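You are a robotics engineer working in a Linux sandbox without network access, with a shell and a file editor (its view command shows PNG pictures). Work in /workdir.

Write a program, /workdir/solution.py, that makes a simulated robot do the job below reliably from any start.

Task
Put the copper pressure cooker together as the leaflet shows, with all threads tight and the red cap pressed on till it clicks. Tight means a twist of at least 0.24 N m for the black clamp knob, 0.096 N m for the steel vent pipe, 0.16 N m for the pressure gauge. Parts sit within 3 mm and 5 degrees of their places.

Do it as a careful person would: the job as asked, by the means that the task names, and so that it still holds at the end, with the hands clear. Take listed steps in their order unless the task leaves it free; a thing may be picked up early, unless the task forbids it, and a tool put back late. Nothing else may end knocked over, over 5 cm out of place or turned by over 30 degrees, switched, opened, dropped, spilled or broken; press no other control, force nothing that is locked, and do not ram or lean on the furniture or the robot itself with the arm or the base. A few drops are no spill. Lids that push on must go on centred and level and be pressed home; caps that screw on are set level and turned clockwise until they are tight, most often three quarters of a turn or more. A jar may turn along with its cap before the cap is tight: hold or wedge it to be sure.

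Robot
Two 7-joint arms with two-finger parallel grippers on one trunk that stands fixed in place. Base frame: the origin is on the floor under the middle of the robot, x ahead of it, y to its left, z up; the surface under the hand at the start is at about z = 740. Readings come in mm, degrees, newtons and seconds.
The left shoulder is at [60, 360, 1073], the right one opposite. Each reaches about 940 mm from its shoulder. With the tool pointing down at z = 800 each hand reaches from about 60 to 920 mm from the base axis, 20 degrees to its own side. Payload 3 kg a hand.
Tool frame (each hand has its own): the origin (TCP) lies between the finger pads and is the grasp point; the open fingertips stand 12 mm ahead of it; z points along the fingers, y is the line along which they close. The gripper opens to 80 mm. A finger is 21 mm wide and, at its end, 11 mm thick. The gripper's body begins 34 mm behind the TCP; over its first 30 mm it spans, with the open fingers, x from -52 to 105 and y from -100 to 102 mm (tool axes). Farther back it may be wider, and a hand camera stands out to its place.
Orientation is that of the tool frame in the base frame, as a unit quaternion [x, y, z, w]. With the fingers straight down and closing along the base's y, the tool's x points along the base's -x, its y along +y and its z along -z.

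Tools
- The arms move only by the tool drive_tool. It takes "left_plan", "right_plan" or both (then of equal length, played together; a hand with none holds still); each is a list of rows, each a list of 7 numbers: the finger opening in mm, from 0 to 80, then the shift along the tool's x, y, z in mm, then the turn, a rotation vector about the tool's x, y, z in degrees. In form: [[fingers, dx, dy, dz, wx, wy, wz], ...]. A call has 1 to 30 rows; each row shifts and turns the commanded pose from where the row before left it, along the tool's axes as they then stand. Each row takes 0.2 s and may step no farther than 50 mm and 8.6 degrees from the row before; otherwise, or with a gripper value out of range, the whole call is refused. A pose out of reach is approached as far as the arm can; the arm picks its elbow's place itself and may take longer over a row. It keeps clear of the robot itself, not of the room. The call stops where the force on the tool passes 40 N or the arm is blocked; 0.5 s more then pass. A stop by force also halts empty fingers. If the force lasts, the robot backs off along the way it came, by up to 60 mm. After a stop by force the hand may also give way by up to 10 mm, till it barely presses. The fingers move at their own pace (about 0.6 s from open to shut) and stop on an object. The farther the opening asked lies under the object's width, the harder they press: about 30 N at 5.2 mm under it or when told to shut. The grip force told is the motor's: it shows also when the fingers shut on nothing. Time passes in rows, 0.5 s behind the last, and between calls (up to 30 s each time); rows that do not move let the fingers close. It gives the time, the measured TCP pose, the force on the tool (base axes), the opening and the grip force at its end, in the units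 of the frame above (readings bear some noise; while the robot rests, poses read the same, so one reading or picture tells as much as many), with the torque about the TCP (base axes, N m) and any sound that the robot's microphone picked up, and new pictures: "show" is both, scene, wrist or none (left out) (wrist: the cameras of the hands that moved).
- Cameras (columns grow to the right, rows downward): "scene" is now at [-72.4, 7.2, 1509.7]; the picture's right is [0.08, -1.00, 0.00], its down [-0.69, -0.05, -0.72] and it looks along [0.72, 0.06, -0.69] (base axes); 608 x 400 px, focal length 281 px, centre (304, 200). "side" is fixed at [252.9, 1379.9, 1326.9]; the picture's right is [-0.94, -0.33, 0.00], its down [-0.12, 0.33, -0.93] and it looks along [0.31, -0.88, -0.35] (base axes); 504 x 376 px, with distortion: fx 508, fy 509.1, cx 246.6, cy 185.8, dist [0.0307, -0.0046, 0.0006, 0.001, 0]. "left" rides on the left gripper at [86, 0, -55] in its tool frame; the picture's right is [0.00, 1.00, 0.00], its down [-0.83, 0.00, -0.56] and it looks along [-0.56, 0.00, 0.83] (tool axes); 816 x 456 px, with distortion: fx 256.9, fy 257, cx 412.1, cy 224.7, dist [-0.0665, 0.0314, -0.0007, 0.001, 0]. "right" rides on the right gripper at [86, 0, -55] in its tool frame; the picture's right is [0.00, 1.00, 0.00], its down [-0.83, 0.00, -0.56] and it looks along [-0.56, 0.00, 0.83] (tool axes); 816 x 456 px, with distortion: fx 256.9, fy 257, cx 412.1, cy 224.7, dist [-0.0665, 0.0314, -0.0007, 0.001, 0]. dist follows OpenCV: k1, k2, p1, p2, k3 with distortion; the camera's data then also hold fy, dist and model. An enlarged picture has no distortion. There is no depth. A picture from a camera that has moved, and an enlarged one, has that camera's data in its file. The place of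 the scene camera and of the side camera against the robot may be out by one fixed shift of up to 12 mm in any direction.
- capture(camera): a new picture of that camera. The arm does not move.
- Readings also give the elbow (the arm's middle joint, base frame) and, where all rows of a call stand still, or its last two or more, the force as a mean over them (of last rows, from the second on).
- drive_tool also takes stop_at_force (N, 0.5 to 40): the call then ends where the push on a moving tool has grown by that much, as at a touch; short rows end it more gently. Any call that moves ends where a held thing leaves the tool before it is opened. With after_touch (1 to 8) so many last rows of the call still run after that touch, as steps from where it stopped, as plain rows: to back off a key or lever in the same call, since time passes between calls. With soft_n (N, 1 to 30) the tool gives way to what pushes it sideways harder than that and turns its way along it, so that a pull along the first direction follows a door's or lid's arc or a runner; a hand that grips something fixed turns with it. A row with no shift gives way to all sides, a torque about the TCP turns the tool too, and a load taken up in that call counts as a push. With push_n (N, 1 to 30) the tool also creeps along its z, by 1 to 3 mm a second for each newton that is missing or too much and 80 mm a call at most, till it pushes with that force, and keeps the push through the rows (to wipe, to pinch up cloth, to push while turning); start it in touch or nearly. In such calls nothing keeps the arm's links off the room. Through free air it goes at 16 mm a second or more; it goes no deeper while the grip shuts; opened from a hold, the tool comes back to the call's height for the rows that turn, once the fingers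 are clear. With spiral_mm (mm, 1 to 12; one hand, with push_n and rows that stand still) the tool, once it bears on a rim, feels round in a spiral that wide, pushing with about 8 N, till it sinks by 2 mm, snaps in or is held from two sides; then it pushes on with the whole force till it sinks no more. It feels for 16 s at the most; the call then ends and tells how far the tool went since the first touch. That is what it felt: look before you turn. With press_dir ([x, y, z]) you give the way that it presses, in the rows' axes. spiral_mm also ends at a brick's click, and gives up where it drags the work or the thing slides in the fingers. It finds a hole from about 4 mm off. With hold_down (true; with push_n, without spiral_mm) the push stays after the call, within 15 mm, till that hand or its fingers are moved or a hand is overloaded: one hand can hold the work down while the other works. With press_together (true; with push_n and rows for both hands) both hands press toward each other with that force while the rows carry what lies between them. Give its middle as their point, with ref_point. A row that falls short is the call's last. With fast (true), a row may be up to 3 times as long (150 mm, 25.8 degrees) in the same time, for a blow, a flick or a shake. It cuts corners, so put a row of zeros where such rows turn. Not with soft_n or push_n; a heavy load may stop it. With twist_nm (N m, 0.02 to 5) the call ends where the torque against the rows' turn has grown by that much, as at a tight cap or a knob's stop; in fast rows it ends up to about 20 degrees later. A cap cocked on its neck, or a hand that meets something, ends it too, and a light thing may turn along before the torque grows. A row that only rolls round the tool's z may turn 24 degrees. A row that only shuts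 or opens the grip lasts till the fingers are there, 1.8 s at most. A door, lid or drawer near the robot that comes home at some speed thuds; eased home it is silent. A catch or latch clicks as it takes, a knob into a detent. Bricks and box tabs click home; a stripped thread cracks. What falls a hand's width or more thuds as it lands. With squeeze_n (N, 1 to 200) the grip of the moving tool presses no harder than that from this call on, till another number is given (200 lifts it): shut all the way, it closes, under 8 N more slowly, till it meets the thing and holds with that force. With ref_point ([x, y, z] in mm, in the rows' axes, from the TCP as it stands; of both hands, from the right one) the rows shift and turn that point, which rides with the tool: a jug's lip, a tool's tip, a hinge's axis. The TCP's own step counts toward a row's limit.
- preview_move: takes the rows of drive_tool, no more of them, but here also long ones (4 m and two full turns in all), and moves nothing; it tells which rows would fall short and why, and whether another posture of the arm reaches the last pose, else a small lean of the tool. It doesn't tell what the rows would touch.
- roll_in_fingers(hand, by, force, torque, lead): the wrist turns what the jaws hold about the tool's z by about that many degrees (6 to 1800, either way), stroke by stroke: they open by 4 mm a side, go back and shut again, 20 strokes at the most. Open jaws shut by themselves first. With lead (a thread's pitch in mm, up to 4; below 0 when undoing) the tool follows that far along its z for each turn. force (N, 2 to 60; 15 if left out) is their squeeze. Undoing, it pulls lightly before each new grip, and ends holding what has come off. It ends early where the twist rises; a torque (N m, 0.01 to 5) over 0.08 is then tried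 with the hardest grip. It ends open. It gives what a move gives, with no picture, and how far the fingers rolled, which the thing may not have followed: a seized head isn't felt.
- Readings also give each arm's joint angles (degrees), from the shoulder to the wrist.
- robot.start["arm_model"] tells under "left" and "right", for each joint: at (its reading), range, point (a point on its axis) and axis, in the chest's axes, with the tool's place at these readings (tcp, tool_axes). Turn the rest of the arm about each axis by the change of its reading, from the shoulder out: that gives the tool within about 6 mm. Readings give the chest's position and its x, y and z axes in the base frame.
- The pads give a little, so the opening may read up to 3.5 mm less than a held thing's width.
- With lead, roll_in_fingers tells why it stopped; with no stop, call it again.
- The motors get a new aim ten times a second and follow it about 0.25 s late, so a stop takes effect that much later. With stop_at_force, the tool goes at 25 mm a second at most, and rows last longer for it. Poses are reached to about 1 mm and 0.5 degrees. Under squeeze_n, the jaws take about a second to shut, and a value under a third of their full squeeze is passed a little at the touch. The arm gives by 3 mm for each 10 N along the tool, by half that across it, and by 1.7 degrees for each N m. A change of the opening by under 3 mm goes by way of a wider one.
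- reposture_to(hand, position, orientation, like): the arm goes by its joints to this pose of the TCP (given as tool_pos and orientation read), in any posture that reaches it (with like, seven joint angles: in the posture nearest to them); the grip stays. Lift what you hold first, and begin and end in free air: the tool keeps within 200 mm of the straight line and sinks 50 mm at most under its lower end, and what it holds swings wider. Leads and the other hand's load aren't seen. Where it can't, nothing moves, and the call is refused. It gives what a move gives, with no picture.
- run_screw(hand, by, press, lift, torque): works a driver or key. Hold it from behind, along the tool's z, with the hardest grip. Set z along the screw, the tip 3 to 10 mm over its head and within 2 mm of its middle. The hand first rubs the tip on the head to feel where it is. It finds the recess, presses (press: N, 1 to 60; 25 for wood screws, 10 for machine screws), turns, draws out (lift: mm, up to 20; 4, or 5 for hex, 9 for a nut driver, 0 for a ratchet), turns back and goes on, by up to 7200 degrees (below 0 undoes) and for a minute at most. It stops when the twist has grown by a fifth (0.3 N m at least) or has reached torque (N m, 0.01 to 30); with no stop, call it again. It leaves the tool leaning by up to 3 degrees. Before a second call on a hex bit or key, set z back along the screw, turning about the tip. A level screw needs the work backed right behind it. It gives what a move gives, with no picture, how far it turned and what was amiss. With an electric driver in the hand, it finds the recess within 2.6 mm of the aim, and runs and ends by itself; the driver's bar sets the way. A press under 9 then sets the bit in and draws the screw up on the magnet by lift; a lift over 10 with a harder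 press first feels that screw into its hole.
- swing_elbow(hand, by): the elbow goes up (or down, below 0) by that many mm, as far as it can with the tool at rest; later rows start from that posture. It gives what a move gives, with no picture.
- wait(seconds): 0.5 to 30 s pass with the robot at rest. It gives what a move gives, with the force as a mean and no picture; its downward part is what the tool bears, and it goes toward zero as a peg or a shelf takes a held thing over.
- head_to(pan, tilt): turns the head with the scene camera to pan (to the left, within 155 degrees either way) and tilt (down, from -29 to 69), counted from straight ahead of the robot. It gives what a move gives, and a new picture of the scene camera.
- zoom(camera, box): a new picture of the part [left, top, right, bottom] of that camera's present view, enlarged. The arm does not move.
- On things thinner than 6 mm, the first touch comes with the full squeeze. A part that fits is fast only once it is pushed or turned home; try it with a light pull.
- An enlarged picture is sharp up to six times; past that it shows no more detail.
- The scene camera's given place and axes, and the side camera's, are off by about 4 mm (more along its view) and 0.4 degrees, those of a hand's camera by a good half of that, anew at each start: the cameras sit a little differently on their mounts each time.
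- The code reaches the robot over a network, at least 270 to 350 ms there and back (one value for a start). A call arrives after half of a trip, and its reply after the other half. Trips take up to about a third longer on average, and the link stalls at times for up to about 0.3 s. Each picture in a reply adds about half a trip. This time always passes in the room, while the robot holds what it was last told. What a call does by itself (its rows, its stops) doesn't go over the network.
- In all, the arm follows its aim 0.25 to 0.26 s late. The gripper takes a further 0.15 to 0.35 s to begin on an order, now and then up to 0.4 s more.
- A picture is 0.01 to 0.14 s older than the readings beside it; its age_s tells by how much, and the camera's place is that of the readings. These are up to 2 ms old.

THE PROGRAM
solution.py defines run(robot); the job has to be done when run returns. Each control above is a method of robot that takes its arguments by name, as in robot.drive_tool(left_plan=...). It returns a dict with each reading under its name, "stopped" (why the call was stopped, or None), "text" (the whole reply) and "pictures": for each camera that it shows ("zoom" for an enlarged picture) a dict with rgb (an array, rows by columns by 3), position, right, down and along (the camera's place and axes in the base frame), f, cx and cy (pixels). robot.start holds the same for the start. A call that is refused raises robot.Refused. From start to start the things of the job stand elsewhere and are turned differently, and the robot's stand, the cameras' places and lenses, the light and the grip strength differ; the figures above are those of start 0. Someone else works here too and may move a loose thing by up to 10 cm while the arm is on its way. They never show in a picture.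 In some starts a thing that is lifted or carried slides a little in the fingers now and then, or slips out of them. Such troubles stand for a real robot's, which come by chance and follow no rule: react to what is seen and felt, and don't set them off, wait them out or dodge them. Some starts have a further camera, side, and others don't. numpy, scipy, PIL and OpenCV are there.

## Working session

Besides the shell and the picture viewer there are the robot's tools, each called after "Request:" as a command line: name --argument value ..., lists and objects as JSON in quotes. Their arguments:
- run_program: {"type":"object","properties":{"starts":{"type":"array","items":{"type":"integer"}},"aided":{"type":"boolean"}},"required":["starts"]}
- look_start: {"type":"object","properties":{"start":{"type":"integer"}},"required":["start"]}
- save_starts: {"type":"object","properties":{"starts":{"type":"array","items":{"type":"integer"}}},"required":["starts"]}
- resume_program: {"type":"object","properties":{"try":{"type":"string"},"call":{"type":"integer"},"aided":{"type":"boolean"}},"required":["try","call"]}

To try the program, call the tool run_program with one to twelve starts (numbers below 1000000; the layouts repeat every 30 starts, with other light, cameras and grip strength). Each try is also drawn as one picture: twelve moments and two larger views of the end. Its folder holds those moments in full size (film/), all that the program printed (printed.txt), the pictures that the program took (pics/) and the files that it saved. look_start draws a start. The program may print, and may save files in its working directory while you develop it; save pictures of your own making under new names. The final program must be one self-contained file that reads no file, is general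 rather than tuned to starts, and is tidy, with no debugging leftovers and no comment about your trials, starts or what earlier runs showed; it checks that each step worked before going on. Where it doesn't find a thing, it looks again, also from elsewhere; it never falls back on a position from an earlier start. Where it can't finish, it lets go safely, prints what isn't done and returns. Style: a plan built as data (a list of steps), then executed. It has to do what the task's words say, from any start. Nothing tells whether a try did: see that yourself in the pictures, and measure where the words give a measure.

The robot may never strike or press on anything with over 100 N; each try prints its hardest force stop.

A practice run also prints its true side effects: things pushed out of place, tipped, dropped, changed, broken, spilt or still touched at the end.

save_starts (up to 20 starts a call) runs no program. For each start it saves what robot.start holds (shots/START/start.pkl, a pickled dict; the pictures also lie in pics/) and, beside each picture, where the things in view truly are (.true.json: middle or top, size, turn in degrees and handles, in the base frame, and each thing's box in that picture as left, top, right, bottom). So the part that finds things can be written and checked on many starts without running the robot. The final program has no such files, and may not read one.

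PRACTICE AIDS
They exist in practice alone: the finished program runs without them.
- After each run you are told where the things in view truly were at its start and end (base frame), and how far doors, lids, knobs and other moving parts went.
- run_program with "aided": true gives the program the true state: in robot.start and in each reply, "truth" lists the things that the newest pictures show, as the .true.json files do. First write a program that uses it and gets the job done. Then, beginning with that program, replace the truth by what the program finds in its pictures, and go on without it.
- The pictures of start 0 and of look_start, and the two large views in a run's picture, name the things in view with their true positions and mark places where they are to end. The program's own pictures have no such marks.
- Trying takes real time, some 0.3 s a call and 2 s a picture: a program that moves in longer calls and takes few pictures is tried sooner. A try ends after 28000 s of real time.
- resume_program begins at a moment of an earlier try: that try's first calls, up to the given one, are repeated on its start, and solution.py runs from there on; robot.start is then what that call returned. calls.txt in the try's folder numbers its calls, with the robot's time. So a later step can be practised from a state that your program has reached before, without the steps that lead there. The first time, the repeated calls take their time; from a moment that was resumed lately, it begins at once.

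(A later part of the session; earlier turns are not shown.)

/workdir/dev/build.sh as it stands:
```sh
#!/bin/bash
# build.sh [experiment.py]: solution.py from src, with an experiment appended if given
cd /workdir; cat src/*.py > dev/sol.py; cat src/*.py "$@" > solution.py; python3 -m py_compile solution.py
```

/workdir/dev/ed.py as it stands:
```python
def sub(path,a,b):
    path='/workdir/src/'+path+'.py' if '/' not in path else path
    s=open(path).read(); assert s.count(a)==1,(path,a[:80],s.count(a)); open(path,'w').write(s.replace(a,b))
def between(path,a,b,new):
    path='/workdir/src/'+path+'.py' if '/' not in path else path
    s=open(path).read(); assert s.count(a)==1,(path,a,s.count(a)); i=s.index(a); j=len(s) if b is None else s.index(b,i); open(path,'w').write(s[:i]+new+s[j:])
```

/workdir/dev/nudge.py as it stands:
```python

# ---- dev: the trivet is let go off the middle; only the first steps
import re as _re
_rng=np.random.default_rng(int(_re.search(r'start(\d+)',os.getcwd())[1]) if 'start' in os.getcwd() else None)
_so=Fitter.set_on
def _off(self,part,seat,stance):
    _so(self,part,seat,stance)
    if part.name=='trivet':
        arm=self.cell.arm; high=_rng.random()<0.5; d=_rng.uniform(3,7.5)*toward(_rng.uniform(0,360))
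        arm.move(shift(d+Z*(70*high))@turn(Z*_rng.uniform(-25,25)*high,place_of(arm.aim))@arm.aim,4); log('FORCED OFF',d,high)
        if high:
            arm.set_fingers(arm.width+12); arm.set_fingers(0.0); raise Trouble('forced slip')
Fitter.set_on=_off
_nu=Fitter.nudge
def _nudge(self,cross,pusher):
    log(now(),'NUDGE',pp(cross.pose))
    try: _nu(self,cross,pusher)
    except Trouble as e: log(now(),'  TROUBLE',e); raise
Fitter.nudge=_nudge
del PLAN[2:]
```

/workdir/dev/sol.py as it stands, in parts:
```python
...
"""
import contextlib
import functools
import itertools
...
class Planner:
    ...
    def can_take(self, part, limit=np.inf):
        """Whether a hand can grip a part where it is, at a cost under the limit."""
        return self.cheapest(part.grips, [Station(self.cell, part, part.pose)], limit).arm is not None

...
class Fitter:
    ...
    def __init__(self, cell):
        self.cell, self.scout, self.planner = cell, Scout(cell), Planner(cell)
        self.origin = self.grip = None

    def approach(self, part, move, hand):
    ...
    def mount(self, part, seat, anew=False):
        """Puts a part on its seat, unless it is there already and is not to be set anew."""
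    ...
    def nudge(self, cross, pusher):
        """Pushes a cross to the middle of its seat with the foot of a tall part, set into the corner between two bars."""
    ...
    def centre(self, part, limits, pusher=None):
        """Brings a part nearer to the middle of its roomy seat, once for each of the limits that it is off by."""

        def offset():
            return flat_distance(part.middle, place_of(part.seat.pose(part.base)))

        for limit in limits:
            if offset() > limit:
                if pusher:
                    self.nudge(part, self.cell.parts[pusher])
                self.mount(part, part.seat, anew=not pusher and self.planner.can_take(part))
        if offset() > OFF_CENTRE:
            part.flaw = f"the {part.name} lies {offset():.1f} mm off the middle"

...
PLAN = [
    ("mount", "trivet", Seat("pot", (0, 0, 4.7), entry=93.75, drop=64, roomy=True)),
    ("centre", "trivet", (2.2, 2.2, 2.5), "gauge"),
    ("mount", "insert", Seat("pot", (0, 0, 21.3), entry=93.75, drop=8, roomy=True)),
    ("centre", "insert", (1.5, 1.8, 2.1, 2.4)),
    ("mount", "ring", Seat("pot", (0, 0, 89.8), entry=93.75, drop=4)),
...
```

```bash
cd /workdir; cat src/c_vision.py src/e_camera.py
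```

```text
# ---------------------------------------------------------------------------------------------
# Pictures, and fitting shapes to their edges
# ---------------------------------------------------------------------------------------------

LOGARITHMS = np.log(np.arange(256, dtype=np.float32) + 20)
TONES_OF_COLOURS = np.array([[1 / 3, 1 / 3, 1 / 3], [2, -2, 0], [0, 2, -2]], np.float32)


def grain_of(tones, blur):
    """Per pixel, how clearly an edge runs there and in which way, as a vector of twice its angle."""
    across, down = (cv2.Sobel(tones, cv2.CV_32F, *order) * (blur / 8) for order in ((1, 0), (0, 1)))
    xx, yy, xy = (np.einsum("ijk,ijk->ij", a, b) for a, b in ((across, across), (down, down), (across, down)))
    grain = np.stack([xx - yy, 2 * xy], axis=-1) / (xx + yy + 0.03 ** 2)[..., None]
    return cv2.GaussianBlur(grain, (0, 0), 0.6 * blur)


def half_octave(blur):
    return 2 ** (round(2 * np.log2(blur)) / 2)


class View:
    """A picture with the poses of its camera and hand, and the things that stood before the lens."""

    def __init__(self, picture, camera, tool=None, blinds=()):
        self.picture, self.camera, self.tool, self.blinds = picture, camera, tool, list(blinds)
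        self.rgb, self.eye = picture["rgb"], place_of(camera)
        self.focal = np.array([picture["f"], picture.get("fy", picture["f"])])
        self.centre = np.array([picture["cx"], picture["cy"]]) - 0.5
        self.distortion = picture.get("dist", np.zeros(5))

    def seen_from_tool(self):
        """The same view with all its poses in the frame of the tool."""
        back = inverse(self.tool)
        return View(self.picture, back @ self.camera, np.eye(4), [(shape, back @ pose) for shape, pose in self.blinds])

    def project(self, points):
        local = self.camera[:3, :3].T @ (points - self.eye).reshape(-1, 3).T
        x, y = (local[:2] / local[2].clip(1e-3)).clip(-3, 3)
        if np.any(self.distortion):
            k1, k2, p1, p2, k3 = self.distortion
            square = x * x + y * y
            gain = 1 + square * (k1 + square * (k2 + square * k3))
            x, y = x * gain + 2 * p1 * x * y + p2 * (square + 2 * x * x), y * gain + 2 * p2 * x * y + p1 * (square + 2 * y * y)
        return np.stack([x * self.focal[0] + self.centre[0], y * self.focal[1] + self.centre[1]], -1).reshape(*points.shape[:-1], 2)

    def pixel_size(self, points):
        return ((points - self.eye) @ axis_of(self.camera)).clip(1e-3) / self.focal[0]

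    def frames(self, points, margin=3):
        pixels = self.project(points)
        return ((pixels > margin) & (pixels < np.array(self.rgb.shape[1::-1]) - 1 - margin)).all(axis=-1)

    def sees(self, points, others=()):
        seen = self.frames(points)
        for shape, pose in (*self.blinds, *others):
            if seen.any():
                back = inverse(pose)
                seen[seen] = ~shape.hides(carry(back, points[seen]), carry(back, self.eye))
        return seen

    @functools.lru_cache(12)
    def tones(self, blur):
        """The picture as log brightness and two log colour ratios, which shade changes little."""
        return cv2.GaussianBlur(cv2.transform(LOGARITHMS[self.rgb], TONES_OF_COLOURS), (0, 0), blur)

    @functools.lru_cache(4)
    def grain(self, blur):
        return np.pad(grain_of(self.tones(0.6 * blur), blur)[3:-3, 3:-3], ((3, 3), (3, 3), (0, 0)))

    def sample(self, image, points):
        pixels = self.project(points).astype(np.float32)
        flat = pixels.reshape(-1, 2)
        flat = np.resize(flat, (-(-len(flat) // 1024), 1024, 2))
        values = cv2.remap(image, flat, None, cv2.INTER_LINEAR, borderMode=cv2.BORDER_REPLICATE)
        return values.reshape(-1, *image.shape[2:])[:pixels.size // 2].reshape(*pixels.shape[:-1], *image.shape[2:])

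    def edges_near(self, points, directions, reach):
        """For each point of an outline: the way across it, how far along that an edge lies, and its weight."""
        across = unit(np.cross(points - self.eye, directions))
        pixel = self.pixel_size(points)
        step = np.maximum(reach / 8, 0.45 * pixel)
        steps = np.arange(-9, 10)
        probes = (points[:, None, None] + (step[:, None] * steps)[..., None, None] * across[:, None, None]
                  + (step[:, None] * [-2, 0, 2])[:, None, :, None] * directions[:, None, None])
        profile = self.sample(self.tones(half_octave(max(0.8 * np.median(step / pixel), 0.7))), probes).mean(axis=2)
        slope = np.linalg.norm(profile[:, 2:] - profile[:, :-2], axis=-1)
        before, peak, after = slope[:, :-2], slope[:, 1:-1], slope[:, 2:]
        weight = peak ** 2 / (peak ** 2 + 0.06 ** 2)
        merit = ((peak > before) & (peak >= after)) * np.sqrt(peak) * weight * np.exp(-(steps[2:-2] / 7.0) ** 2)
        best = (np.arange(len(points)), merit.argmax(axis=1))
        fraction = 0.5 * (after - before)[best] / np.maximum((2 * peak - before - after)[best], 1e-6)
        return across, (steps[2:-2][best[1]] + fraction.clip(-0.5, 0.5)) * step, weight[best] * (merit[best] > 0)

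    def match(self, points, directions, offsets, blur):
        """How well an outline lies on edges after each of these shifts; blur is in mm."""
        run = unit(self.project(points + 0.1 * directions) - self.project(points))
        wanted = np.c_[run[:, 1] ** 2 - run[:, 0] ** 2, -2 * run[:, 0] * run[:, 1]]
        grain = self.grain(half_octave(max(blur / np.median(self.pixel_size(points)), 1)))
        return np.concatenate([self.sample(grain, points + batch[:, None]).reshape(len(batch), -1) @ wanted.ravel()
                               for batch in np.array_split(offsets, len(offsets) // 1500 + 1)]) / len(points)

    def outline(self, shape, pose, others=(), spacing=None):
        """The points of a shape's edges that this picture shows, with their directions."""
        pixel = np.linalg.norm(carry(pose, shape.middle) - self.eye) / self.focal[0]
        spacing = spacing or np.clip(shape.size / 45, 2 * pixel, 12 * pixel)
        points, directions, normals = shape.outline(carry(inverse(pose), self.eye), spacing,
                                                    lambda edge: self.frames(carry(pose, edge)))
        seen = self.sees(carry(pose, points + 0.3 * normals), others)
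        points, directions = carry(pose, points[seen]), directions[seen] @ pose[:3, :3].T
        _, distinct = np.unique(np.floor(self.project(points) * pixel / (0.6 * spacing)) @ [1, 4096], return_index=True)
        return points[distinct], directions[distinct]


def align(outline, views, pose, centre, leeway, reaches):
    """Moves a pose till its outline lies on the views' edges.

    The leeway tells by how much the first guess may be off, along and about the base axes; each reach
    is one round that looks so far for edges. Gives the pose and the share of the outline that has an edge.
    """
    stiffness = 1 / np.array(leeway, float) ** 2
    total, support = np.zeros(6), 0.0
    for reach in reaches:
        rows, offsets, weights, blurs = [], [], [], []
        for view in views:
            points, directions = outline(view, pose)
            if len(points) > 5:
                across, offset, weight = view.edges_near(points, directions, reach)
                rows.append(np.c_[across, np.radians(np.cross(points - centre, across))])
                offsets.append(offset)
                weights.append(weight)
                blurs.append(np.hypot(0.12, 0.5 * view.pixel_size(points)))
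        if not rows:
            return pose, 0.0
        rows, offsets, weights, blurs = map(np.concatenate, (rows, offsets, weights, blurs))
        change = np.zeros(6)
        for width in (0.7, 0.5, 0.35, 0.25, 0.25):
            scale = np.maximum(blurs, width * reach)
            trust = weights / (1 + ((offsets - rows @ change) / scale) ** 2) ** 2 / (4 * scale ** 2)
            change = np.linalg.solve(rows.T @ (trust[:, None] * rows) + np.diag(stiffness),
                                     rows.T @ (trust * offsets) - stiffness * total)
        support = float(np.mean(weights * (np.abs(offsets - rows @ change) < 2.2 * blurs)))
        pose = shift(change[:3]) @ turn(change[3:], centre) @ pose
        centre, total = centre + change[:3], total + change
    return pose, support


def reaches_from(first):
    return [*np.geomspace(first, 0.6, int(np.ceil(np.log(max(first, 0.7) / 0.6) / np.log(1.45))) + 1), 0.6]


def fit(shape, pose, views, leeway, reach=3.0, others=()):
    """The pose of a shape that suits the views best, and the share of its outline that they confirm."""
    return align(lambda view, now: view.outline(shape, now, others), views, pose,
                 carry(pose, shape.middle), leeway, reaches_from(reach))


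def best_matches(shape, guesses, views, offsets, others=(), blur=1.1):
    """The guessed poses, each after the shift that suits the views best, the best of them first."""
    rated = []
    for pose in guesses:
        scores = np.zeros(len(offsets))
        for view in views:
            points, directions = view.outline(shape, pose, others, spacing=shape.size / 30)
            if len(points) > 5:
                scores += view.match(points, directions, offsets, blur)
        rated.append((scores.max(), shift(offsets[scores.argmax()]) @ pose))
    return [pose for _, pose in sorted(rated, key=lambda item: -item[0])]


def locate(shape, guesses, views, offsets, leeway, others=()):
    """Fits a shape that is probably at the first of the guesses, but may be off by one of the offsets."""
    near = fit(shape, guesses[0], views, leeway, 2.5, others)
    match = best_matches(shape, guesses, views, offsets, others)[0]
    if np.abs(carry(match, shape.box) - carry(near[0], shape.box)).max() < 2 and near[1] > 0.5:
        return near
    far = fit(shape, match, views, leeway, 2.5, others)
    return far if far[1] > near[1] + 0.06 else near


def lattice(*steps):
    return np.stack(np.meshgrid(*steps, indexing="ij"), axis=-1).reshape(-1, len(steps)).astype(float)


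def spread(half, step):
    return np.arange(-round(half / step), round(half / step) + 1) * step


# ---------------------------------------------------------------------------------------------
# The hand and its camera
# ---------------------------------------------------------------------------------------------

TOLD_MOUNT = frame(Rotation.from_euler("xyz", [-34.2, 0, 90], degrees=True).as_matrix(), [85.6, 0, -54.4])
PAD_EDGES = np.array([[(9.31, 9.09, -4.5), (9.31, 9.09, 8.5)], [(8.0, 7.77, -5.92), (-8.0, 7.77, -5.92)],
                      [(-8.78, 0.7, -5.15), (-8.84, 6.0, -5.27)], [(5.8, 1.0, 12.17), (5.89, 7.3, 12.28)],
                      [(9.36, 13.89, -4.5), (9.29, 13.78, 8.5)]])
PAD_MIDDLE = 3.7
PALM = block((-21, 21), (-102, 102), (-100, -33))
HAND = Shape(block((-34, 34), (-102, 102), (-62, -33)), block((-34, 34), (-108, 108), (-100, -62)),
             block((-56, 46), (-79, 79), (-100, -39)), block((-15, 15), (-63, 63), (-40, -20.5)), cylinder(50, -240, -100))
HAND_POINTS = np.concatenate([
    HAND.skin(9), carry(turn(X * 90), Prism([(46, -100), (90, -84), (108, -69), (89, -47), (80, -51), (46, -51)], -17, 17).surface(8))])
NARROWEST_ZOOM = 136


def finger_blocks(width, half=9.3, steps=((0, 13.6, -5, 12.5), (7.5, 19, -13, -5), (11, 25, -33, -13))):
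    return [block((-half, half), side * (width / 2 + np.array(step[:2])), step[2:]) for side in (1, -1) for step in steps]


@functools.lru_cache(32)
def finger_points(width):
    """Points round the room that the fingers take up."""
    return Shape(*finger_blocks(width, 11, ((0, 12, -1.5, 12.3), (0, 22.3, -33, -1.5)))).skin(4.5)


def pad_outline(pose):
    """Points and directions of the sharp edges of the open fingers."""
    ends = np.concatenate([(PAD_EDGES + Y * OPEN / 2) * [1, side, 1] for side in (1, -1)])
    along = np.linspace(0, 1, 12)[:, None, None]
    points = ends[:, 0] * (1 - along) + ends[:, 1] * along
    directions = np.broadcast_to(unit(ends[:, 1] - ends[:, 0]), points.shape)
    return carry(pose, points.reshape(-1, 3)), directions.reshape(-1, 3) @ pose[:3, :3].T


class Camera:
    """The camera on one hand."""

    def __init__(self, arm):
        self.arm, self.mount, self.biases = arm, TOLD_MOUNT, []
        self.lens = arm.link.readings["pictures"][arm.name]
        self.picture_size = np.array(self.lens["rgb"].shape[1::-1])

    def picture(self, box=None):
        if box is None:
            return self.arm.link.call("capture", camera=self.arm.name)["pictures"][self.arm.name]
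        return self.arm.link.call("zoom", camera=self.arm.name, box=box)["pictures"]["zoom"]

    def view_from(self, tool):
        """What the camera would frame with the hand at that pose."""
        return View(self.lens, tool @ self.mount, tool=tool)

    def box_round(self, points, tool):
        pixels = self.view_from(tool).project(points).clip(0, self.picture_size)
        shape = self.picture_size / self.picture_size[0]
        size = shape * np.clip((np.ptp(pixels, axis=0) / shape).max() + 6, NARROWEST_ZOOM, self.picture_size[0])
        corner = ((pixels.min(axis=0) + pixels.max(axis=0) - size) / 2).clip(0, self.picture_size - size)
        return [int(v) for v in (*corner, *(corner + size))]

    def look(self, points=None):
        """A new view, enlarged round the points if there are any."""
        arm = self.arm
        picture = self.picture(None if points is None else self.box_round(points, arm.pose))
        axes = Rotation.from_matrix(np.array([picture["right"], picture["down"], picture["along"]]).T)
        told = frame(axes.as_matrix(), picture["position"]) @ inverse(TOLD_MOUNT)
        bias = np.r_[place_of(arm.pose) - place_of(told), turn_of(arm.pose @ inverse(told))]
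        if not self.biases or np.abs(bias - self.biases[-1]).max() > 0.02:
            self.biases.append(bias)
        bias = np.median(self.biases, axis=0)
        tool = shift(bias[:3]) @ turn(bias[3:], place_of(told)) @ told
        hand = Shape(*finger_blocks(arm.width), PALM)
        return View(picture, tool @ self.mount, tool, [(hand, tool)])

    def calibrate(self):
        """Finds how the camera sits on its mount from the edges of the open fingers; tells whether it could."""
        here = np.eye(4)
        points, directions = pad_outline(here)
        margin = lattice(*[(-7, 7)] * 3)
        both = View(self.picture(self.box_round((points[:, None] + margin).reshape(-1, 3), here)), self.mount)
        offsets = lattice(spread(8, 0.8), spread(8, 0.8), spread(15, 1.5)) @ self.mount[:3, :3].T
        seeming = shift(offsets[both.match(points, directions, offsets, 1.0).argmax()])
        points = carry(seeming, points)
        views = [View(self.picture(self.box_round(points[side * points[:, 1] > 0], here)), self.mount) for side in (1, -1)]

        def outline(view, pose):
            edge, way = pad_outline(pose)
            return edge[view.frames(edge)], way[view.frames(edge)]

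        seeming, support = align(outline, views, seeming, place_of(self.mount), (5, 5, 5, 0.1, 0.1, 0.3), reaches_from(1.5))
        if support > 0.5:
            self.mount = inverse(seeming) @ self.mount
        return support > 0.5
```

```bash
cd /workdir; cat src/h_plan_view.py src/i_scout.py
```

```text
# ---------------------------------------------------------------------------------------------
# The table from above
# ---------------------------------------------------------------------------------------------

CELL = 2.5


class PlanView:
    """A map of the table top, put together from several views."""

    def __init__(self, views):
        xs, ys = np.arange(440, 1100, CELL), np.arange(-740, 800, CELL)
        self.views, self.cells = views, lattice(xs, ys, [TABLE]).reshape(len(xs), len(ys), 3)

    def nearest(self, place):
        """The views that were taken nearest to a place."""
        return sorted(self.views, key=lambda view: np.linalg.norm(view.eye - place))[:4]

    def layers(self, heights, others=()):
        """For each view, its tones at these heights over the cells, and how much each counts."""
        points = self.cells + np.multiply.outer(heights, Z)
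        for view in self.views:
            distance = np.linalg.norm(points - view.eye, axis=-1)
            seen = distance < 560
            seen[seen] = view.sees(points[seen] + 0.3 * Z, others)
            weight = ndimage.binary_erosion(seen, np.ones((3, 3))) * (300 / distance) ** 4
            yield view.sample(view.tones(0.8), points), weight.astype(np.float32)

    @staticmethod
    def blend(layers):
        total, weights = 0.0, 0.0
        for values, weight in layers:
            total, weights = total + values * weight[..., None], weights + weight[..., None]
        return total / (weights + 0.02)

    def peaks(self, scores, least, apart):
        """The cells with the highest scores, the best first and no two of them near each other."""
        scores = scores.copy()
        while scores.max() > least:
            cell = np.unravel_index(scores.argmax(), scores.shape)
            yield cell
            scores[flat_distance(self.cells, self.cells[cell]) < apart] = least

    def guesses(self, part, allowed, height):
        """Upright poses, so high over the table, at which the edges of a large part suit the map, the best first."""
        grain = self.blend((grain_of(cv2.GaussianBlur(tones, (0, 0), 0.7), 1.3), weight)
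                           for tones, weight in self.layers(part.level + height))
        points, directions, _ = part.shape.outline(np.array([1.0, 1.0, 3000.0]), CELL,
                                                   lambda edge: np.abs(edge[:, 2] - part.level) < 7)
        half = int(flat_distance(points, 0).max() / CELL) + 2
        yaws = [0] if part.period == TURN_STEP else spread(min(part.period, 180) / 2, 200 / half)
        best, best_yaw = np.zeros(allowed.shape), np.zeros(allowed.shape)
        for yaw in yaws:
            template = np.zeros((2 * half + 1, 2 * half + 1, 2), np.float32)
            row, column = np.round(carry(turn(Z * yaw), points)[:, :2] / CELL + half).astype(int).T
            np.add.at(template, (row, column), toward(2 * (heading(directions) + yaw))[:, :2] * [1, -1] / len(points))
            scores = sum(cv2.filter2D(grain[..., i], -1, template[..., i], borderType=cv2.BORDER_CONSTANT) for i in (0, 1))
            best, best_yaw = np.maximum(best, scores), np.where(scores > best, yaw, best_yaw)
        return [standing(self.cells[cell] + Z * height, best_yaw[cell])
                for cell in itertools.islice(self.peaks(best * allowed, 0.2, 40), 4)]

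    def ground(self, pot, board, scenery):
        """The outline of the table top, and the places on it where something small stands out."""
        beyond = np.full(self.cells.shape[:2], np.inf)
        if board.pose is not None:
            beyond = (np.abs(carry(inverse(board.pose), self.cells)) - BOARD.box[1])[..., :2].max(axis=-1)
        on_board = beyond < 0
        heights = 0.5 + board.level * on_board
        near_pot = np.abs(self.cells[..., 0] - pot.pose[0, 3]) < 170
        layers = []
        for tones, weight in self.layers(heights, scenery):
            detail = tones - cv2.GaussianBlur(tones, (0, 0), 1.0)
            for surface, sure in ((on_board, on_board), (~on_board, ~on_board & near_pot)):
                sample = tones[sure & (weight > 0)]
                if len(sample) > 300:
                    tones[surface] -= np.median(sample, axis=0)
                else:
                    weight[surface] = 0
            weight[np.abs(beyond) < 4] = 0
            contrasts = [np.linalg.norm(tones / np.float32([0.8, 0.3, 0.3]), axis=-1),
                         np.linalg.norm(detail, axis=-1) / 0.12, np.ones_like(weight)]
            layers.append((np.stack(contrasts, axis=-1).clip(0, 1), weight))
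        foreign, crisp, seen = np.moveaxis(self.blend(layers), -1, 0)
        regions, _ = ndimage.label(ndimage.binary_erosion((foreign < 0.65 * seen) & (seen > 0.7), iterations=2))
        top = regions == np.bincount(regions[regions > 0]).argmax()
        corners = cv2.boxPoints(cv2.minAreaRect(self.cells[ndimage.binary_dilation(top, iterations=2)][:, :2].astype(np.float32)))
        table_top = Prism(corners, TABLE - 1, TABLE + 200)
        inside = polygon_distance(table_top.corners, self.cells[..., :2].reshape(-1, 2)).reshape(seen.shape) < -5
        foreign, crisp, seen = (cv2.GaussianBlur(layer * inside, (0, 0), 2.4) for layer in (foreign, crisp, seen))
        scores = np.sqrt(foreign * crisp) / seen.clip(0.8)
        return table_top, [self.cells[cell] + Z * board.level * on_board[cell]
                           for cell in itertools.islice(self.peaks(scores, 0.3, 22), 30)]


# ---------------------------------------------------------------------------------------------
# Finding the parts and keeping track of them
# ---------------------------------------------------------------------------------------------

SWEEPS = (((620, 330, 0, -12), (760, 330, 0, 0), (740, 110, 0, 0), (620, 110, 0, -12)),
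          ((600, 420, 15, -12), (760, 390, 30, 0), (760, 170, -25, 0), (600, 170, -15, -12)))
SNUG, SLIDING = (1, 1, 0.3, 0.1, 0.1, 0.5), (3, 3, 0.6, 0.3, 0.3, 3)
LOOSE, IN_FINGERS = (3, 3, 2, 6, 6, 10), (1.5, 0.7, 1.5, 1.5, 3, 3)
LEAST_SUPPORT, SURE_SUPPORT, LEAST_MERIT = 0.35, 0.45, 0.39


def tone_error(part, pose, views, others=()):
    """How far the tone at a part's marks is from its own, in units of the usual scatter."""
    if part.tone is None:
        return 0.0
    marks, samples = carry(pose, part.marks), []
    for view in views:
        seen = view.sees(marks + 0.5 * unit(view.eye - marks), [(part.shape, pose), *others])
        if seen.any():
            samples.append(view.sample(view.tones(1), marks[seen]))
    if not samples:
        return np.inf
    return float(np.linalg.norm((np.median(np.concatenate(samples), axis=0) - part.tone) / TONE_SCATTER))


def spins_of(part, pose):
    """The poses that a small part may have taken unnoticed, by turning about its axis."""
    return [pose @ turn(Z * angle) for angle in np.arange(0, part.period if part.small else 1, TURN_STEP)]


class Scout:
    """Looks for the parts with the hand cameras."""

    def __init__(self, cell):
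        self.cell, self.surveys = cell, 0

    def calibrate(self):
        """Calibrates each camera, at another place if its fingers don't stand out at the first."""
        for arm in self.cell.arms:
            self.cell.use(arm)
            for place, yaw in (((620, 400), 0), ((700, 250), 40), ((560, 430), -40)):
                self.cell.travel(arm, hand_pose((place[0], arm.side * place[1], TABLE + 260), yaw))
                if self.cell.cameras[arm].calibrate():
                    break
            else:
                raise Trouble(f"the {arm.name} camera does not make out its fingers")

    def look(self, points=None):
        cell = self.cell
        view = cell.cameras[cell.arm].look(points)
        if cell.load:
            view.blinds.append((cell.load.shape, view.tool @ cell.hold))
        return view

    def look_at(self, part):
        """A view of a part with a margin round it."""
        return self.look(carry(part.pose, part.points[::3] + 8 * unit(part.points[::3] - part.shape.middle)))

    def look_round(self, part, also_wide=False):
        """Views of a part from two sides."""
        arm, poses = self.cell.viewpoints(part)
        self.cell.use(arm)
        views = []
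        for pose in poses:
            self.cell.travel(arm, pose)
            views += [self.look_at(part), self.look()] if also_wide else [self.look_at(part)]
        return views

    def survey(self):
        """Looks over the whole table for all parts, from other places than the time before."""
        cell, views = self.cell, []
        if not self.surveys:
            self.calibrate()
        for arm in sorted(cell.arms, key=lambda arm: arm is not cell.arm):
            cell.use(arm)
            for x, y, yaw, lean in SWEEPS[self.surveys % len(SWEEPS)]:
                cell.travel(arm, hand_pose((x, 40 + arm.side * y, TABLE + 260), arm.side * yaw, lean))
                views.append(self.look())
        self.surveys += 1
        plan, pot = PlanView(views), cell.parts["pot"]
        for part in cell.parts.values():
            if not part.small and not part.base and (part is pot or pot.pose is not None):
                self.find_large(cell.landmark(part), plan)
        if pot.pose is not None:
            self.find_small(plan)
        missing = [part.name for part in cell.parts.values() if part.pose is None and (part.grips or part is pot)]
        if missing:
            raise Trouble(f"not found: {', '.join(missing)}")

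    def find_large(self, part, plan):
        """Confirms a large part at the pose where it was seen last, or else searches the map for it."""
        cell = self.cell
        assembly = [other for other in cell.parts.values() if other.root is part.root]
        others = cell.scenery(assembly)

        def confirm(guesses, leeway):
            views = plan.nearest(place_of(guesses[0]))
            fits = [fit(part.shape, guess, views, leeway, 5, others) for guess in guesses]
            fits = [(support, pose) for pose, support in fits
                    if support > (LEAST_SUPPORT if part.name != "leaflet" else 0.2) and tone_error(part, pose, views, others) < 2.2]
            return max(fits, key=lambda item: item[0])[1] if fits else None

        pose = None if part.pose is None else confirm([part.pose], SLIDING)
        if pose is None:
            allowed = np.ones(plan.cells.shape[:2], bool)
            for other in cell.standing_parts(assembly):
                if not other.small:
                    allowed &= flat_distance(plan.cells, place_of(other.pose)) > 60
            if part.name == "leaflet":
                behind = plan.cells - place_of(cell.parts["pot"].pose)
                allowed &= (behind[..., 0] > 150) & (np.abs(behind[..., 1]) < 250)
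            for guess in plan.guesses(part, allowed, part.pose[2, 3] - TABLE if part.base else 0.0):
                part.last, flipped = guess if part.last is None else part.last, guess @ turn(Z * 180)
                pose = confirm({"lid": [guess, flipped], "pot": [guess if guess[0, 1] > 0 else flipped]}.get(part.name, [guess]), SLIDING)
                if pose is not None:
                    break
        if len(assembly) == 1:
            part.lose()
            part.pose = self.find_fallen(part, plan) if pose is None and part.grips and part.last is not None else pose
        elif pose is not None:
            cell.relocate(part, pose)

    def find_fallen(self, part, plan):
        """The pose of a large part that lies on something, or leans on it, near its last pose; None if it isn't there."""
        middle, others = carry(part.last, part.shape.middle), self.cell.scenery()
        on_table, yaws = raised(part.last, TABLE - part.lowest(part.last)), [0] if part.round else [0, -8, 8]

        def search(guesses, views, offsets, blur):
            fits = [fit(part.shape, guess, views, LOOSE, 2 * blur, others)
                    for guess in best_matches(part.shape, guesses, views, offsets, others, blur)[:6]]
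            return max(fits, key=lambda found: found[1] * (tone_error(part, found[0], views, others) < 2.2))

        column = Part(part.name, Shape(cylinder(part.radius + 20, 0, 170)), 360, pose=shift(*middle[:2], TABLE))
        pose, support = search(part.slanted(on_table, (0, 8, 16, 26), 45, yaws), self.look_round(column),
                               lattice(spread(24, 3), spread(24, 3), np.arange(0, 125, 3)), 2)
        if support < SURE_SUPPORT:
            pose, support = search(part.slanted(on_table, range(10, 60, 9), 24, yaws), plan.nearest(middle),
                                   lattice(spread(126, 6), spread(126, 6), [0]), 4)
        return pose if support >= SURE_SUPPORT else None

    def find_small(self, plan):
        """Takes a close look at whatever stands out on the table, and then over the cooker, till no small part is missing."""
        cell, lid = self.cell, self.cell.parts["lid"]
        loose = [part for part in cell.parts.values() if part.small and not part.base]
        cell.table_top, places = plan.ground(cell.parts["pot"], cell.parts["board"], cell.scenery(loose))
        for part in loose:
            if part.pose is not None and part.middle[2] < TABLE + 50 and not any(flat_distance(p, part.middle) < 10 for p in places[:10]):
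                part.lose()
        places = [place_of(part.seat.pose(cell.parts[part.seat.base], part.seat.rest))
                  for part in loose if part.pose is None and part.seat and part.last[2, 3] > TABLE + 50] + places
        if lid.base:
            places += [carry(lid.pose, spot) for spot in lattice(spread(66, 33), spread(66, 33), [18]) if 0 < flat_distance(spot, 0) < 80]
        for place in places:
            known = [part for part in loose if part.pose is not None]
            if len(known) < len(loose) and all(flat_distance(place, part.middle) > part.shape.size / 3 + 8 for part in known):
                self.identify(place, [part for part in loose if part.pose is None])

    def identify(self, place, suspects):
        """Tells which of the small parts is at a place, if any, and how it rests there."""
        cell = self.cell
        try:
            views = self.look_round(Part("thing", SMALL_THING, 360, pose=shift(place)))
        except Trouble:
            return
        others, board = cell.scenery(), cell.parts["board"]
        by_board = board.pose is not None and BOARD.distance(carry(inverse(board.pose), [place]), 25)[0] < 20
        levels = np.array([0, board.level]) + TABLE - place[2] if by_board and place[2] < TABLE + 10 else [0]
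        offsets = lattice(spread(17, 1.4), spread(17, 1.4), levels)

        def rated(part, guess, offsets=lattice(*[spread(2, 1)] * 3)):
            pose, support = locate(part.shape, spins_of(part, guess), views, offsets, LOOSE, others)
            doubts = (0.3 * max(tone_error(part, pose, views, others) - 1, 0) + 0.03 * (tilt_of(pose) > 10)
                      + 0.04 * max(abs(cell.room(pose, part.points)[0]) - 0.8, 0))
            return support - doubts, part, pose

        options = []
        for part in {part.shape: part for part in reversed(suspects)}.values():
            rests = [(0, 0), (180, 0), *itertools.product([25], range(0, 360, 45)), *itertools.product(part.lying, range(0, 360, 20))]
            guesses = [part.resting(place, *rest) for rest in rests]
            guesses += [pose for guess in guesses[:2] for pose in spins_of(part, guess)[1:]]
            options += [rated(part, guess) for guess in best_matches(part.shape, guesses, views, offsets, others, 0.7)[:4]
                        if tone_error(part, guess, views, others) < 2.5]
        if options:
            merit, part, pose = max(options, key=lambda option: option[0] + option[1].shape.size / 400)
            reverse = rated(part, pose @ turn(Y * 180, part.shape.middle), np.outer(spread(8, 1), axis_of(pose)))
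            merit, part, pose = reverse if reverse[0] > merit else (merit, part, pose)
            if merit > LEAST_MERIT:
                part.pose = levelled(pose) if tilt_of(pose) < 3 else pose

    def track(self, part, views, may_tilt=True):
        """The pose of a part that should be near its known one. The newest view that shows it must bear it out."""
        others = self.cell.scenery([part])
        guess = levelled(part.pose) if tilt_of(part.pose) < 2 and not part.base else part.pose
        pose, support = guess, -1.0

        def search(guesses, leeway, rise):
            found = locate(part.shape, guesses, views, lattice(spread(8, 2), spread(8, 2), spread(rise, 2)), leeway, others)
            return found if found[1] > support + 0.05 else (pose, support)

        if tilt_of(guess) < 2 or not may_tilt:
            pose, support = search(spins_of(part, guess), SLIDING, 0)
        if may_tilt:
            pose, support = search(spins_of(part, guess), LOOSE, 4)
        if part.period >= 90:
            spun = [pose @ turn(Z * angle) for angle in spread(30, 1.5)]
            pose, support = search(best_matches(part.shape, spun, views[-2:], np.zeros((1, 3)), others)[:1], SLIDING, 0)
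        if may_tilt and support < SURE_SUPPORT and not part.small:
            pose, support = search(part.slanted(guess, (5, 10, 15), 30), LOOSE, 4)
        newest = [view for view in views if len(view.outline(part.shape, pose, others)[0]) > 40][-1:] or views[-1:]
        if min(support, fit(part.shape, pose, newest, [0.05] * 6, 0.7, others)[1] * 1.4) < LEAST_SUPPORT:
            raise Trouble(f"the {part.name} is not where it was")
        return pose

    def check_hold(self):
        """Measures how the load sits in the fingers."""
        cell, part = self.cell, self.cell.load
        camera = cell.cameras[cell.arm]
        view = camera.look(carry(cell.arm.pose @ cell.hold, part.points[::3] + 6 * unit(part.points[::3] - part.shape.middle)))
        view.blinds += cell.scenery()
        view = view.seen_from_tool()
        guesses = [turn(Y * angle, Z * PAD_MIDDLE) @ hold for angle in (0, -7, 7, -14, 14, -22, 22) for hold in spins_of(part, cell.hold)]
        slid, shifted = (locate(part.shape, guesses, [view], offsets, IN_FINGERS)
                         for offsets in (np.outer(np.arange(-2, 13), cell.arm.down), lattice(spread(10, 2), [0], spread(10, 2))))
        hold, support = shifted if shifted[1] > slid[1] + 0.06 else slid
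        if support < LEAST_SUPPORT or cell.arm.width < 0.5:
            raise Trouble(f"the {part.name} is not in the fingers as it should be")
        cell.hold = hold
```

```bash
sleep 150; cat /tmp/mock_a1.txt /tmp/mock_a2.txt
```

```text
0 [740. 146.] 105s |tri l0/0d42(61) |ins r35/35(5) >[690. -72.]T0 l0/0(0) |rin l0/0d2(5) |lid r25/25(4) |fir l0/0s165(1) Sl0s240(3) |sec l0/0s165(1) Sl0s240(4) |ven l8/8s120(4) Sl0s105(7) |cap l0/0(1) Pl0(0) |gau l0/0s165(1) Sl0s240(4) |wei l8/8(1)
1 [740.   4.] 152s |tri l8/8(5) >[810. 468.]T0 l0/0d42(57) |ins r25/25(4) |rin [aside first knob l8/0(2) ] l0/0d2(5) |lid r0/0(1) |fir l0/0s165(1) Sl0s240(4) |sec l16/16s90(4) Sr0s240(4) |ven r0/0s105(3) Sr0s105(7) |cap r0/0(1) Pr0(0) |gau r16/16s105(3) Sr25s135(9) |wei r8/8(1)
```

```bash
cd /workdir/dev && cat > /tmp/e.py <<'E'
from ed import *
sub('k_fitter','''        """Brings a part nearer to the middle of its roomy seat, once for each of the limits that it is off by."""
''','''        """Brings a part nearer to the middle of its roomy seat. There is one try for each limit, if it is off by more than that."""
''')
sub('k_fitter','''        for limit in limits:
            if offset() > limit:
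                if pusher:
                    self.nudge(part, self.cell.parts[pusher])
                self.mount(part, part.seat, anew=not pusher and self.planner.can_take(part))
''','''        while self.tries[part] < len(limits) and offset() > limits[self.tries[part]]:
            self.tries[part] += 1
            if pusher:
                self.nudge(part, self.cell.parts[pusher])
            self.mount(part, part.seat, anew=not pusher and self.planner.can_take(part))
''')
sub('k_fitter','''        self.origin = self.grip = None
''','''        self.origin, self.grip, self.tries = None, None, collections.Counter()
''')
sub('a_geometry','import contextlib\n','import collections\nimport contextlib\n')
E
PYTHONPATH=. python3 /tmp/e.py; cat >> nudge.py <<'E'
PLAN[1]=("centre","trivet",(0.2,2.2,2.5),"gauge")
E
cd /workdir; dev/build.sh dev/spy.py dev/nudge.py; cat /tmp/mock_a1.txt | tail -1
```

```text
0 [740. 146.] 105s |tri l0/0d42(61) |ins r35/35(5) >[690. -72.]T0 l0/0(0) |rin l0/0d2(5) |lid r25/25(4) |fir l0/0s165(1) Sl0s240(3) |sec l0/0s165(1) Sl0s240(4) |ven l8/8s120(4) Sl0s105(7) |cap l0/0(1) Pl0(0) |gau l0/0s165(1) Sl0s240(4) |wei l8/8(1)
```

Request:
run_program --starts '[2,6,0,12]' --aided true

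```text
start 2: the program ran to its end; ended at 469 s after 175 calls; force stops 0; side effects: none; picture: runs/045_start2/film.png
truly, at the start (base frame, mm): copper cooker pot middle [776.0, -31.0, 800.0], turned -90.0 degrees; cross trivet middle [895.0, 178.0, 748.0], turned -53.0 degrees; steel steamer insert middle [921.0, -201.0, 771.0], turned -90.0 degrees; blue sealing ring middle [741.0, 298.0, 745.0], turned -105.0 degrees; steel cooker lid middle [728.0, -317.0, 764.0], turned -23.0 degrees; brass valve weight middle [649.0, 134.0, 757.0], turned -86.0 degrees; black clamp knob middle [650.0, 245.0, 749.0], turned -89.0 degrees; black clamp knob middle [735.0, 320.0, 749.0], turned 154.0 degrees; steel vent pipe middle [683.0, 164.0, 756.0], turned -81.0 degrees; red safety cap middle [626.0, -104.0, 756.0], turned -91.0 degrees; pressure gauge middle [629.0, -156.0, 771.0], turned -90.0 degrees
truly, at the end (base frame, mm): copper cooker pot middle [776.0, -31.0, 800.0], turned -90.0 degrees; cross trivet middle [775.0, -30.0, 753.0], turned -112.0 degrees; steel steamer insert middle [921.0, -201.0, 771.0], turned -90.0 degrees; blue sealing ring middle [741.0, 298.0, 745.0], turned -105.0 degrees; steel cooker lid middle [728.0, -317.0, 764.0], turned -23.0 degrees; brass valve weight middle [649.0, 134.0, 757.0], turned -86.0 degrees; black clamp knob middle [650.0, 245.0, 749.0], turned -89.0 degrees; black clamp knob middle [735.0, 320.0, 749.0], turned 154.0 degrees; steel vent pipe middle [683.0, 164.0, 756.0], turned -81.0 degrees; red safety cap middle [626.0, -104.0, 756.0], turned -91.0 degrees; pressure gauge middle [629.0, -156.0, 771.0], turned -91.0 degrees
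mount trivet: forced slip.
Not done: the trivet is 1.5 mm and 22.0 degrees off its place, where the fingers can't get at it

start 6: the program ran to its end; ended at 367 s after 145 calls; force stops 0; side effects: none; picture: runs/045_start6/film.png
truly, at the start (base frame, mm): copper cooker pot middle [776.0, 110.0, 800.0], turned -90.0 degrees; cross trivet middle [894.0, 319.0, 748.0], turned -45.0 degrees; steel steamer insert middle [887.0, -109.0, 771.0], turned -69.0 degrees; blue sealing ring middle [738.0, 435.0, 745.0], turned -96.0 degrees; steel cooker lid middle [715.0, -281.0, 764.0], turned -57.0 degrees; brass valve weight middle [629.0, 85.0, 761.0], turned -90.0 degrees; black clamp knob middle [597.0, 330.0, 749.0], turned 177.0 degrees; black clamp knob middle [642.0, 430.0, 751.0], turned 47.0 degrees; steel vent pipe middle [585.0, 199.0, 756.0], turned 176.0 degrees; red safety cap middle [577.0, 49.0, 748.0], turned -159.0 degrees; pressure gauge middle [629.0, -15.0, 771.0], turned -90.0 degrees
truly, at the end (base frame, mm): copper cooker pot middle [776.0, 110.0, 800.0], turned -90.0 degrees; cross trivet middle [776.0, 110.0, 753.0], turned -91.0 degrees; steel steamer insert middle [887.0, -109.0, 771.0], turned -69.0 degrees; blue sealing ring middle [738.0, 435.0, 745.0], turned -96.0 degrees; steel cooker lid middle [715.0, -281.0, 764.0], turned -57.0 degrees; brass valve weight middle [629.0, 85.0, 761.0], turned -90.0 degrees; black clamp knob middle [597.0, 330.0, 749.0], turned 177.0 degrees; black clamp knob middle [642.0, 430.0, 751.0], turned 47.0 degrees; steel vent pipe middle [585.0, 199.0, 756.0], turned 176.0 degrees; red safety cap middle [577.0, 49.0, 748.0], turned -159.0 degrees; pressure gauge middle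 [629.0, -15.0, 771.0], turned -90.0 degrees
centre trivet: no hand can move the gauge from where it is.

start 0: the program ran to its end; ended at 377 s after 148 calls; force stops 0; side effects: none; picture: runs/045_start0/film.png
truly, at the start (base frame, mm): copper cooker pot middle [740.0, 146.0, 800.0], turned -90.0 degrees; cross trivet middle [851.0, 349.0, 748.0], turned -47.0 degrees; steel steamer insert middle [883.0, -63.0, 771.0], turned -103.0 degrees; blue sealing ring middle [752.0, 483.0, 745.0], turned -65.0 degrees; steel cooker lid middle [701.0, -266.0, 764.0], turned 127.0 degrees; brass valve weight middle [594.0, 119.0, 761.0], turned -87.0 degrees; black clamp knob middle [584.0, 366.0, 749.0], turned -5.0 degrees; black clamp knob middle [732.0, 499.0, 749.0], turned 54.0 degrees; steel vent pipe middle [597.0, 198.0, 764.0], turned -106.0 degrees; red safety cap middle [576.0, 255.0, 756.0], turned 15.0 degrees; pressure gauge middle [593.0, 21.0, 771.0], turned -90.0 degrees
truly, at the end (base frame, mm): copper cooker pot middle [740.0, 146.0, 800.0], turned -90.0 degrees; cross trivet middle [739.0, 146.0, 753.0], turned -90.0 degrees; steel steamer insert middle [883.0, -63.0, 771.0], turned -103.0 degrees; blue sealing ring middle [752.0, 483.0, 745.0], turned -65.0 degrees; steel cooker lid middle [701.0, -266.0, 764.0], turned 127.0 degrees; brass valve weight middle [594.0, 119.0, 761.0], turned -87.0 degrees; black clamp knob middle [584.0, 366.0, 749.0], turned -5.0 degrees; black clamp knob middle [732.0, 499.0, 749.0], turned 54.0 degrees; steel vent pipe middle [597.0, 198.0, 764.0], turned -106.0 degrees; red safety cap middle [576.0, 255.0, 756.0], turned 15.0 degrees; pressure gauge middle [595.0, 20.0,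 771.0], turned -90.0 degrees

start 12: the program ran to its end; ended at 561 s after 215 calls; force stops 0; side effects: none; picture: runs/045_start12/film.png
truly, at the start (base frame, mm): copper cooker pot middle [740.0, 146.0, 800.0], turned -90.0 degrees; cross trivet middle [837.0, 393.0, 748.0], turned -64.0 degrees; steel steamer insert middle [885.0, -24.0, 771.0], turned -90.0 degrees; blue sealing ring middle [696.0, 421.0, 745.0], turned -78.0 degrees; steel cooker lid middle [706.0, -168.0, 764.0], turned -36.0 degrees; brass valve weight middle [593.0, 121.0, 761.0], turned -90.0 degrees; black clamp knob middle [592.0, 478.0, 749.0], turned 20.0 degrees; black clamp knob middle [575.0, 389.0, 749.0], turned -108.0 degrees; steel vent pipe middle [673.0, 403.0, 756.0], turned 166.0 degrees; red safety cap middle [545.0, 67.0, 748.0], turned -132.0 degrees; pressure gauge middle [593.0, 21.0, 771.0], turned -90.0 degrees
truly, at the end (base frame, mm): copper cooker pot middle [740.0, 146.0, 800.0], turned -90.0 degrees; cross trivet middle [742.0, 152.0, 756.0], turned -106.0 degrees; steel steamer insert middle [885.0, -24.0, 771.0], turned -90.0 degrees; blue sealing ring middle [696.0, 421.0, 745.0], turned -78.0 degrees; steel cooker lid middle [706.0, -168.0, 764.0], turned -36.0 degrees; brass valve weight middle [593.0, 121.0, 761.0], turned -90.0 degrees; black clamp knob middle [592.0, 478.0, 749.0], turned 20.0 degrees; black clamp knob middle [575.0, 389.0, 749.0], turned -108.0 degrees; steel vent pipe middle [673.0, 403.0, 756.0], turned 166.0 degrees; red safety cap middle [545.0, 67.0, 748.0], turned -132.0 degrees; pressure gauge middle [593.0, 21.0, 771.0], turned -90.0 degrees
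mount trivet: forced slip.
centre trivet: no hand can move the gauge from where it is.
centre trivet: no hand can move the gauge from where it is.
centre trivet: no hand can move the gauge from where it is.
Not done: the trivet lies 6.2 mm off the middle
```

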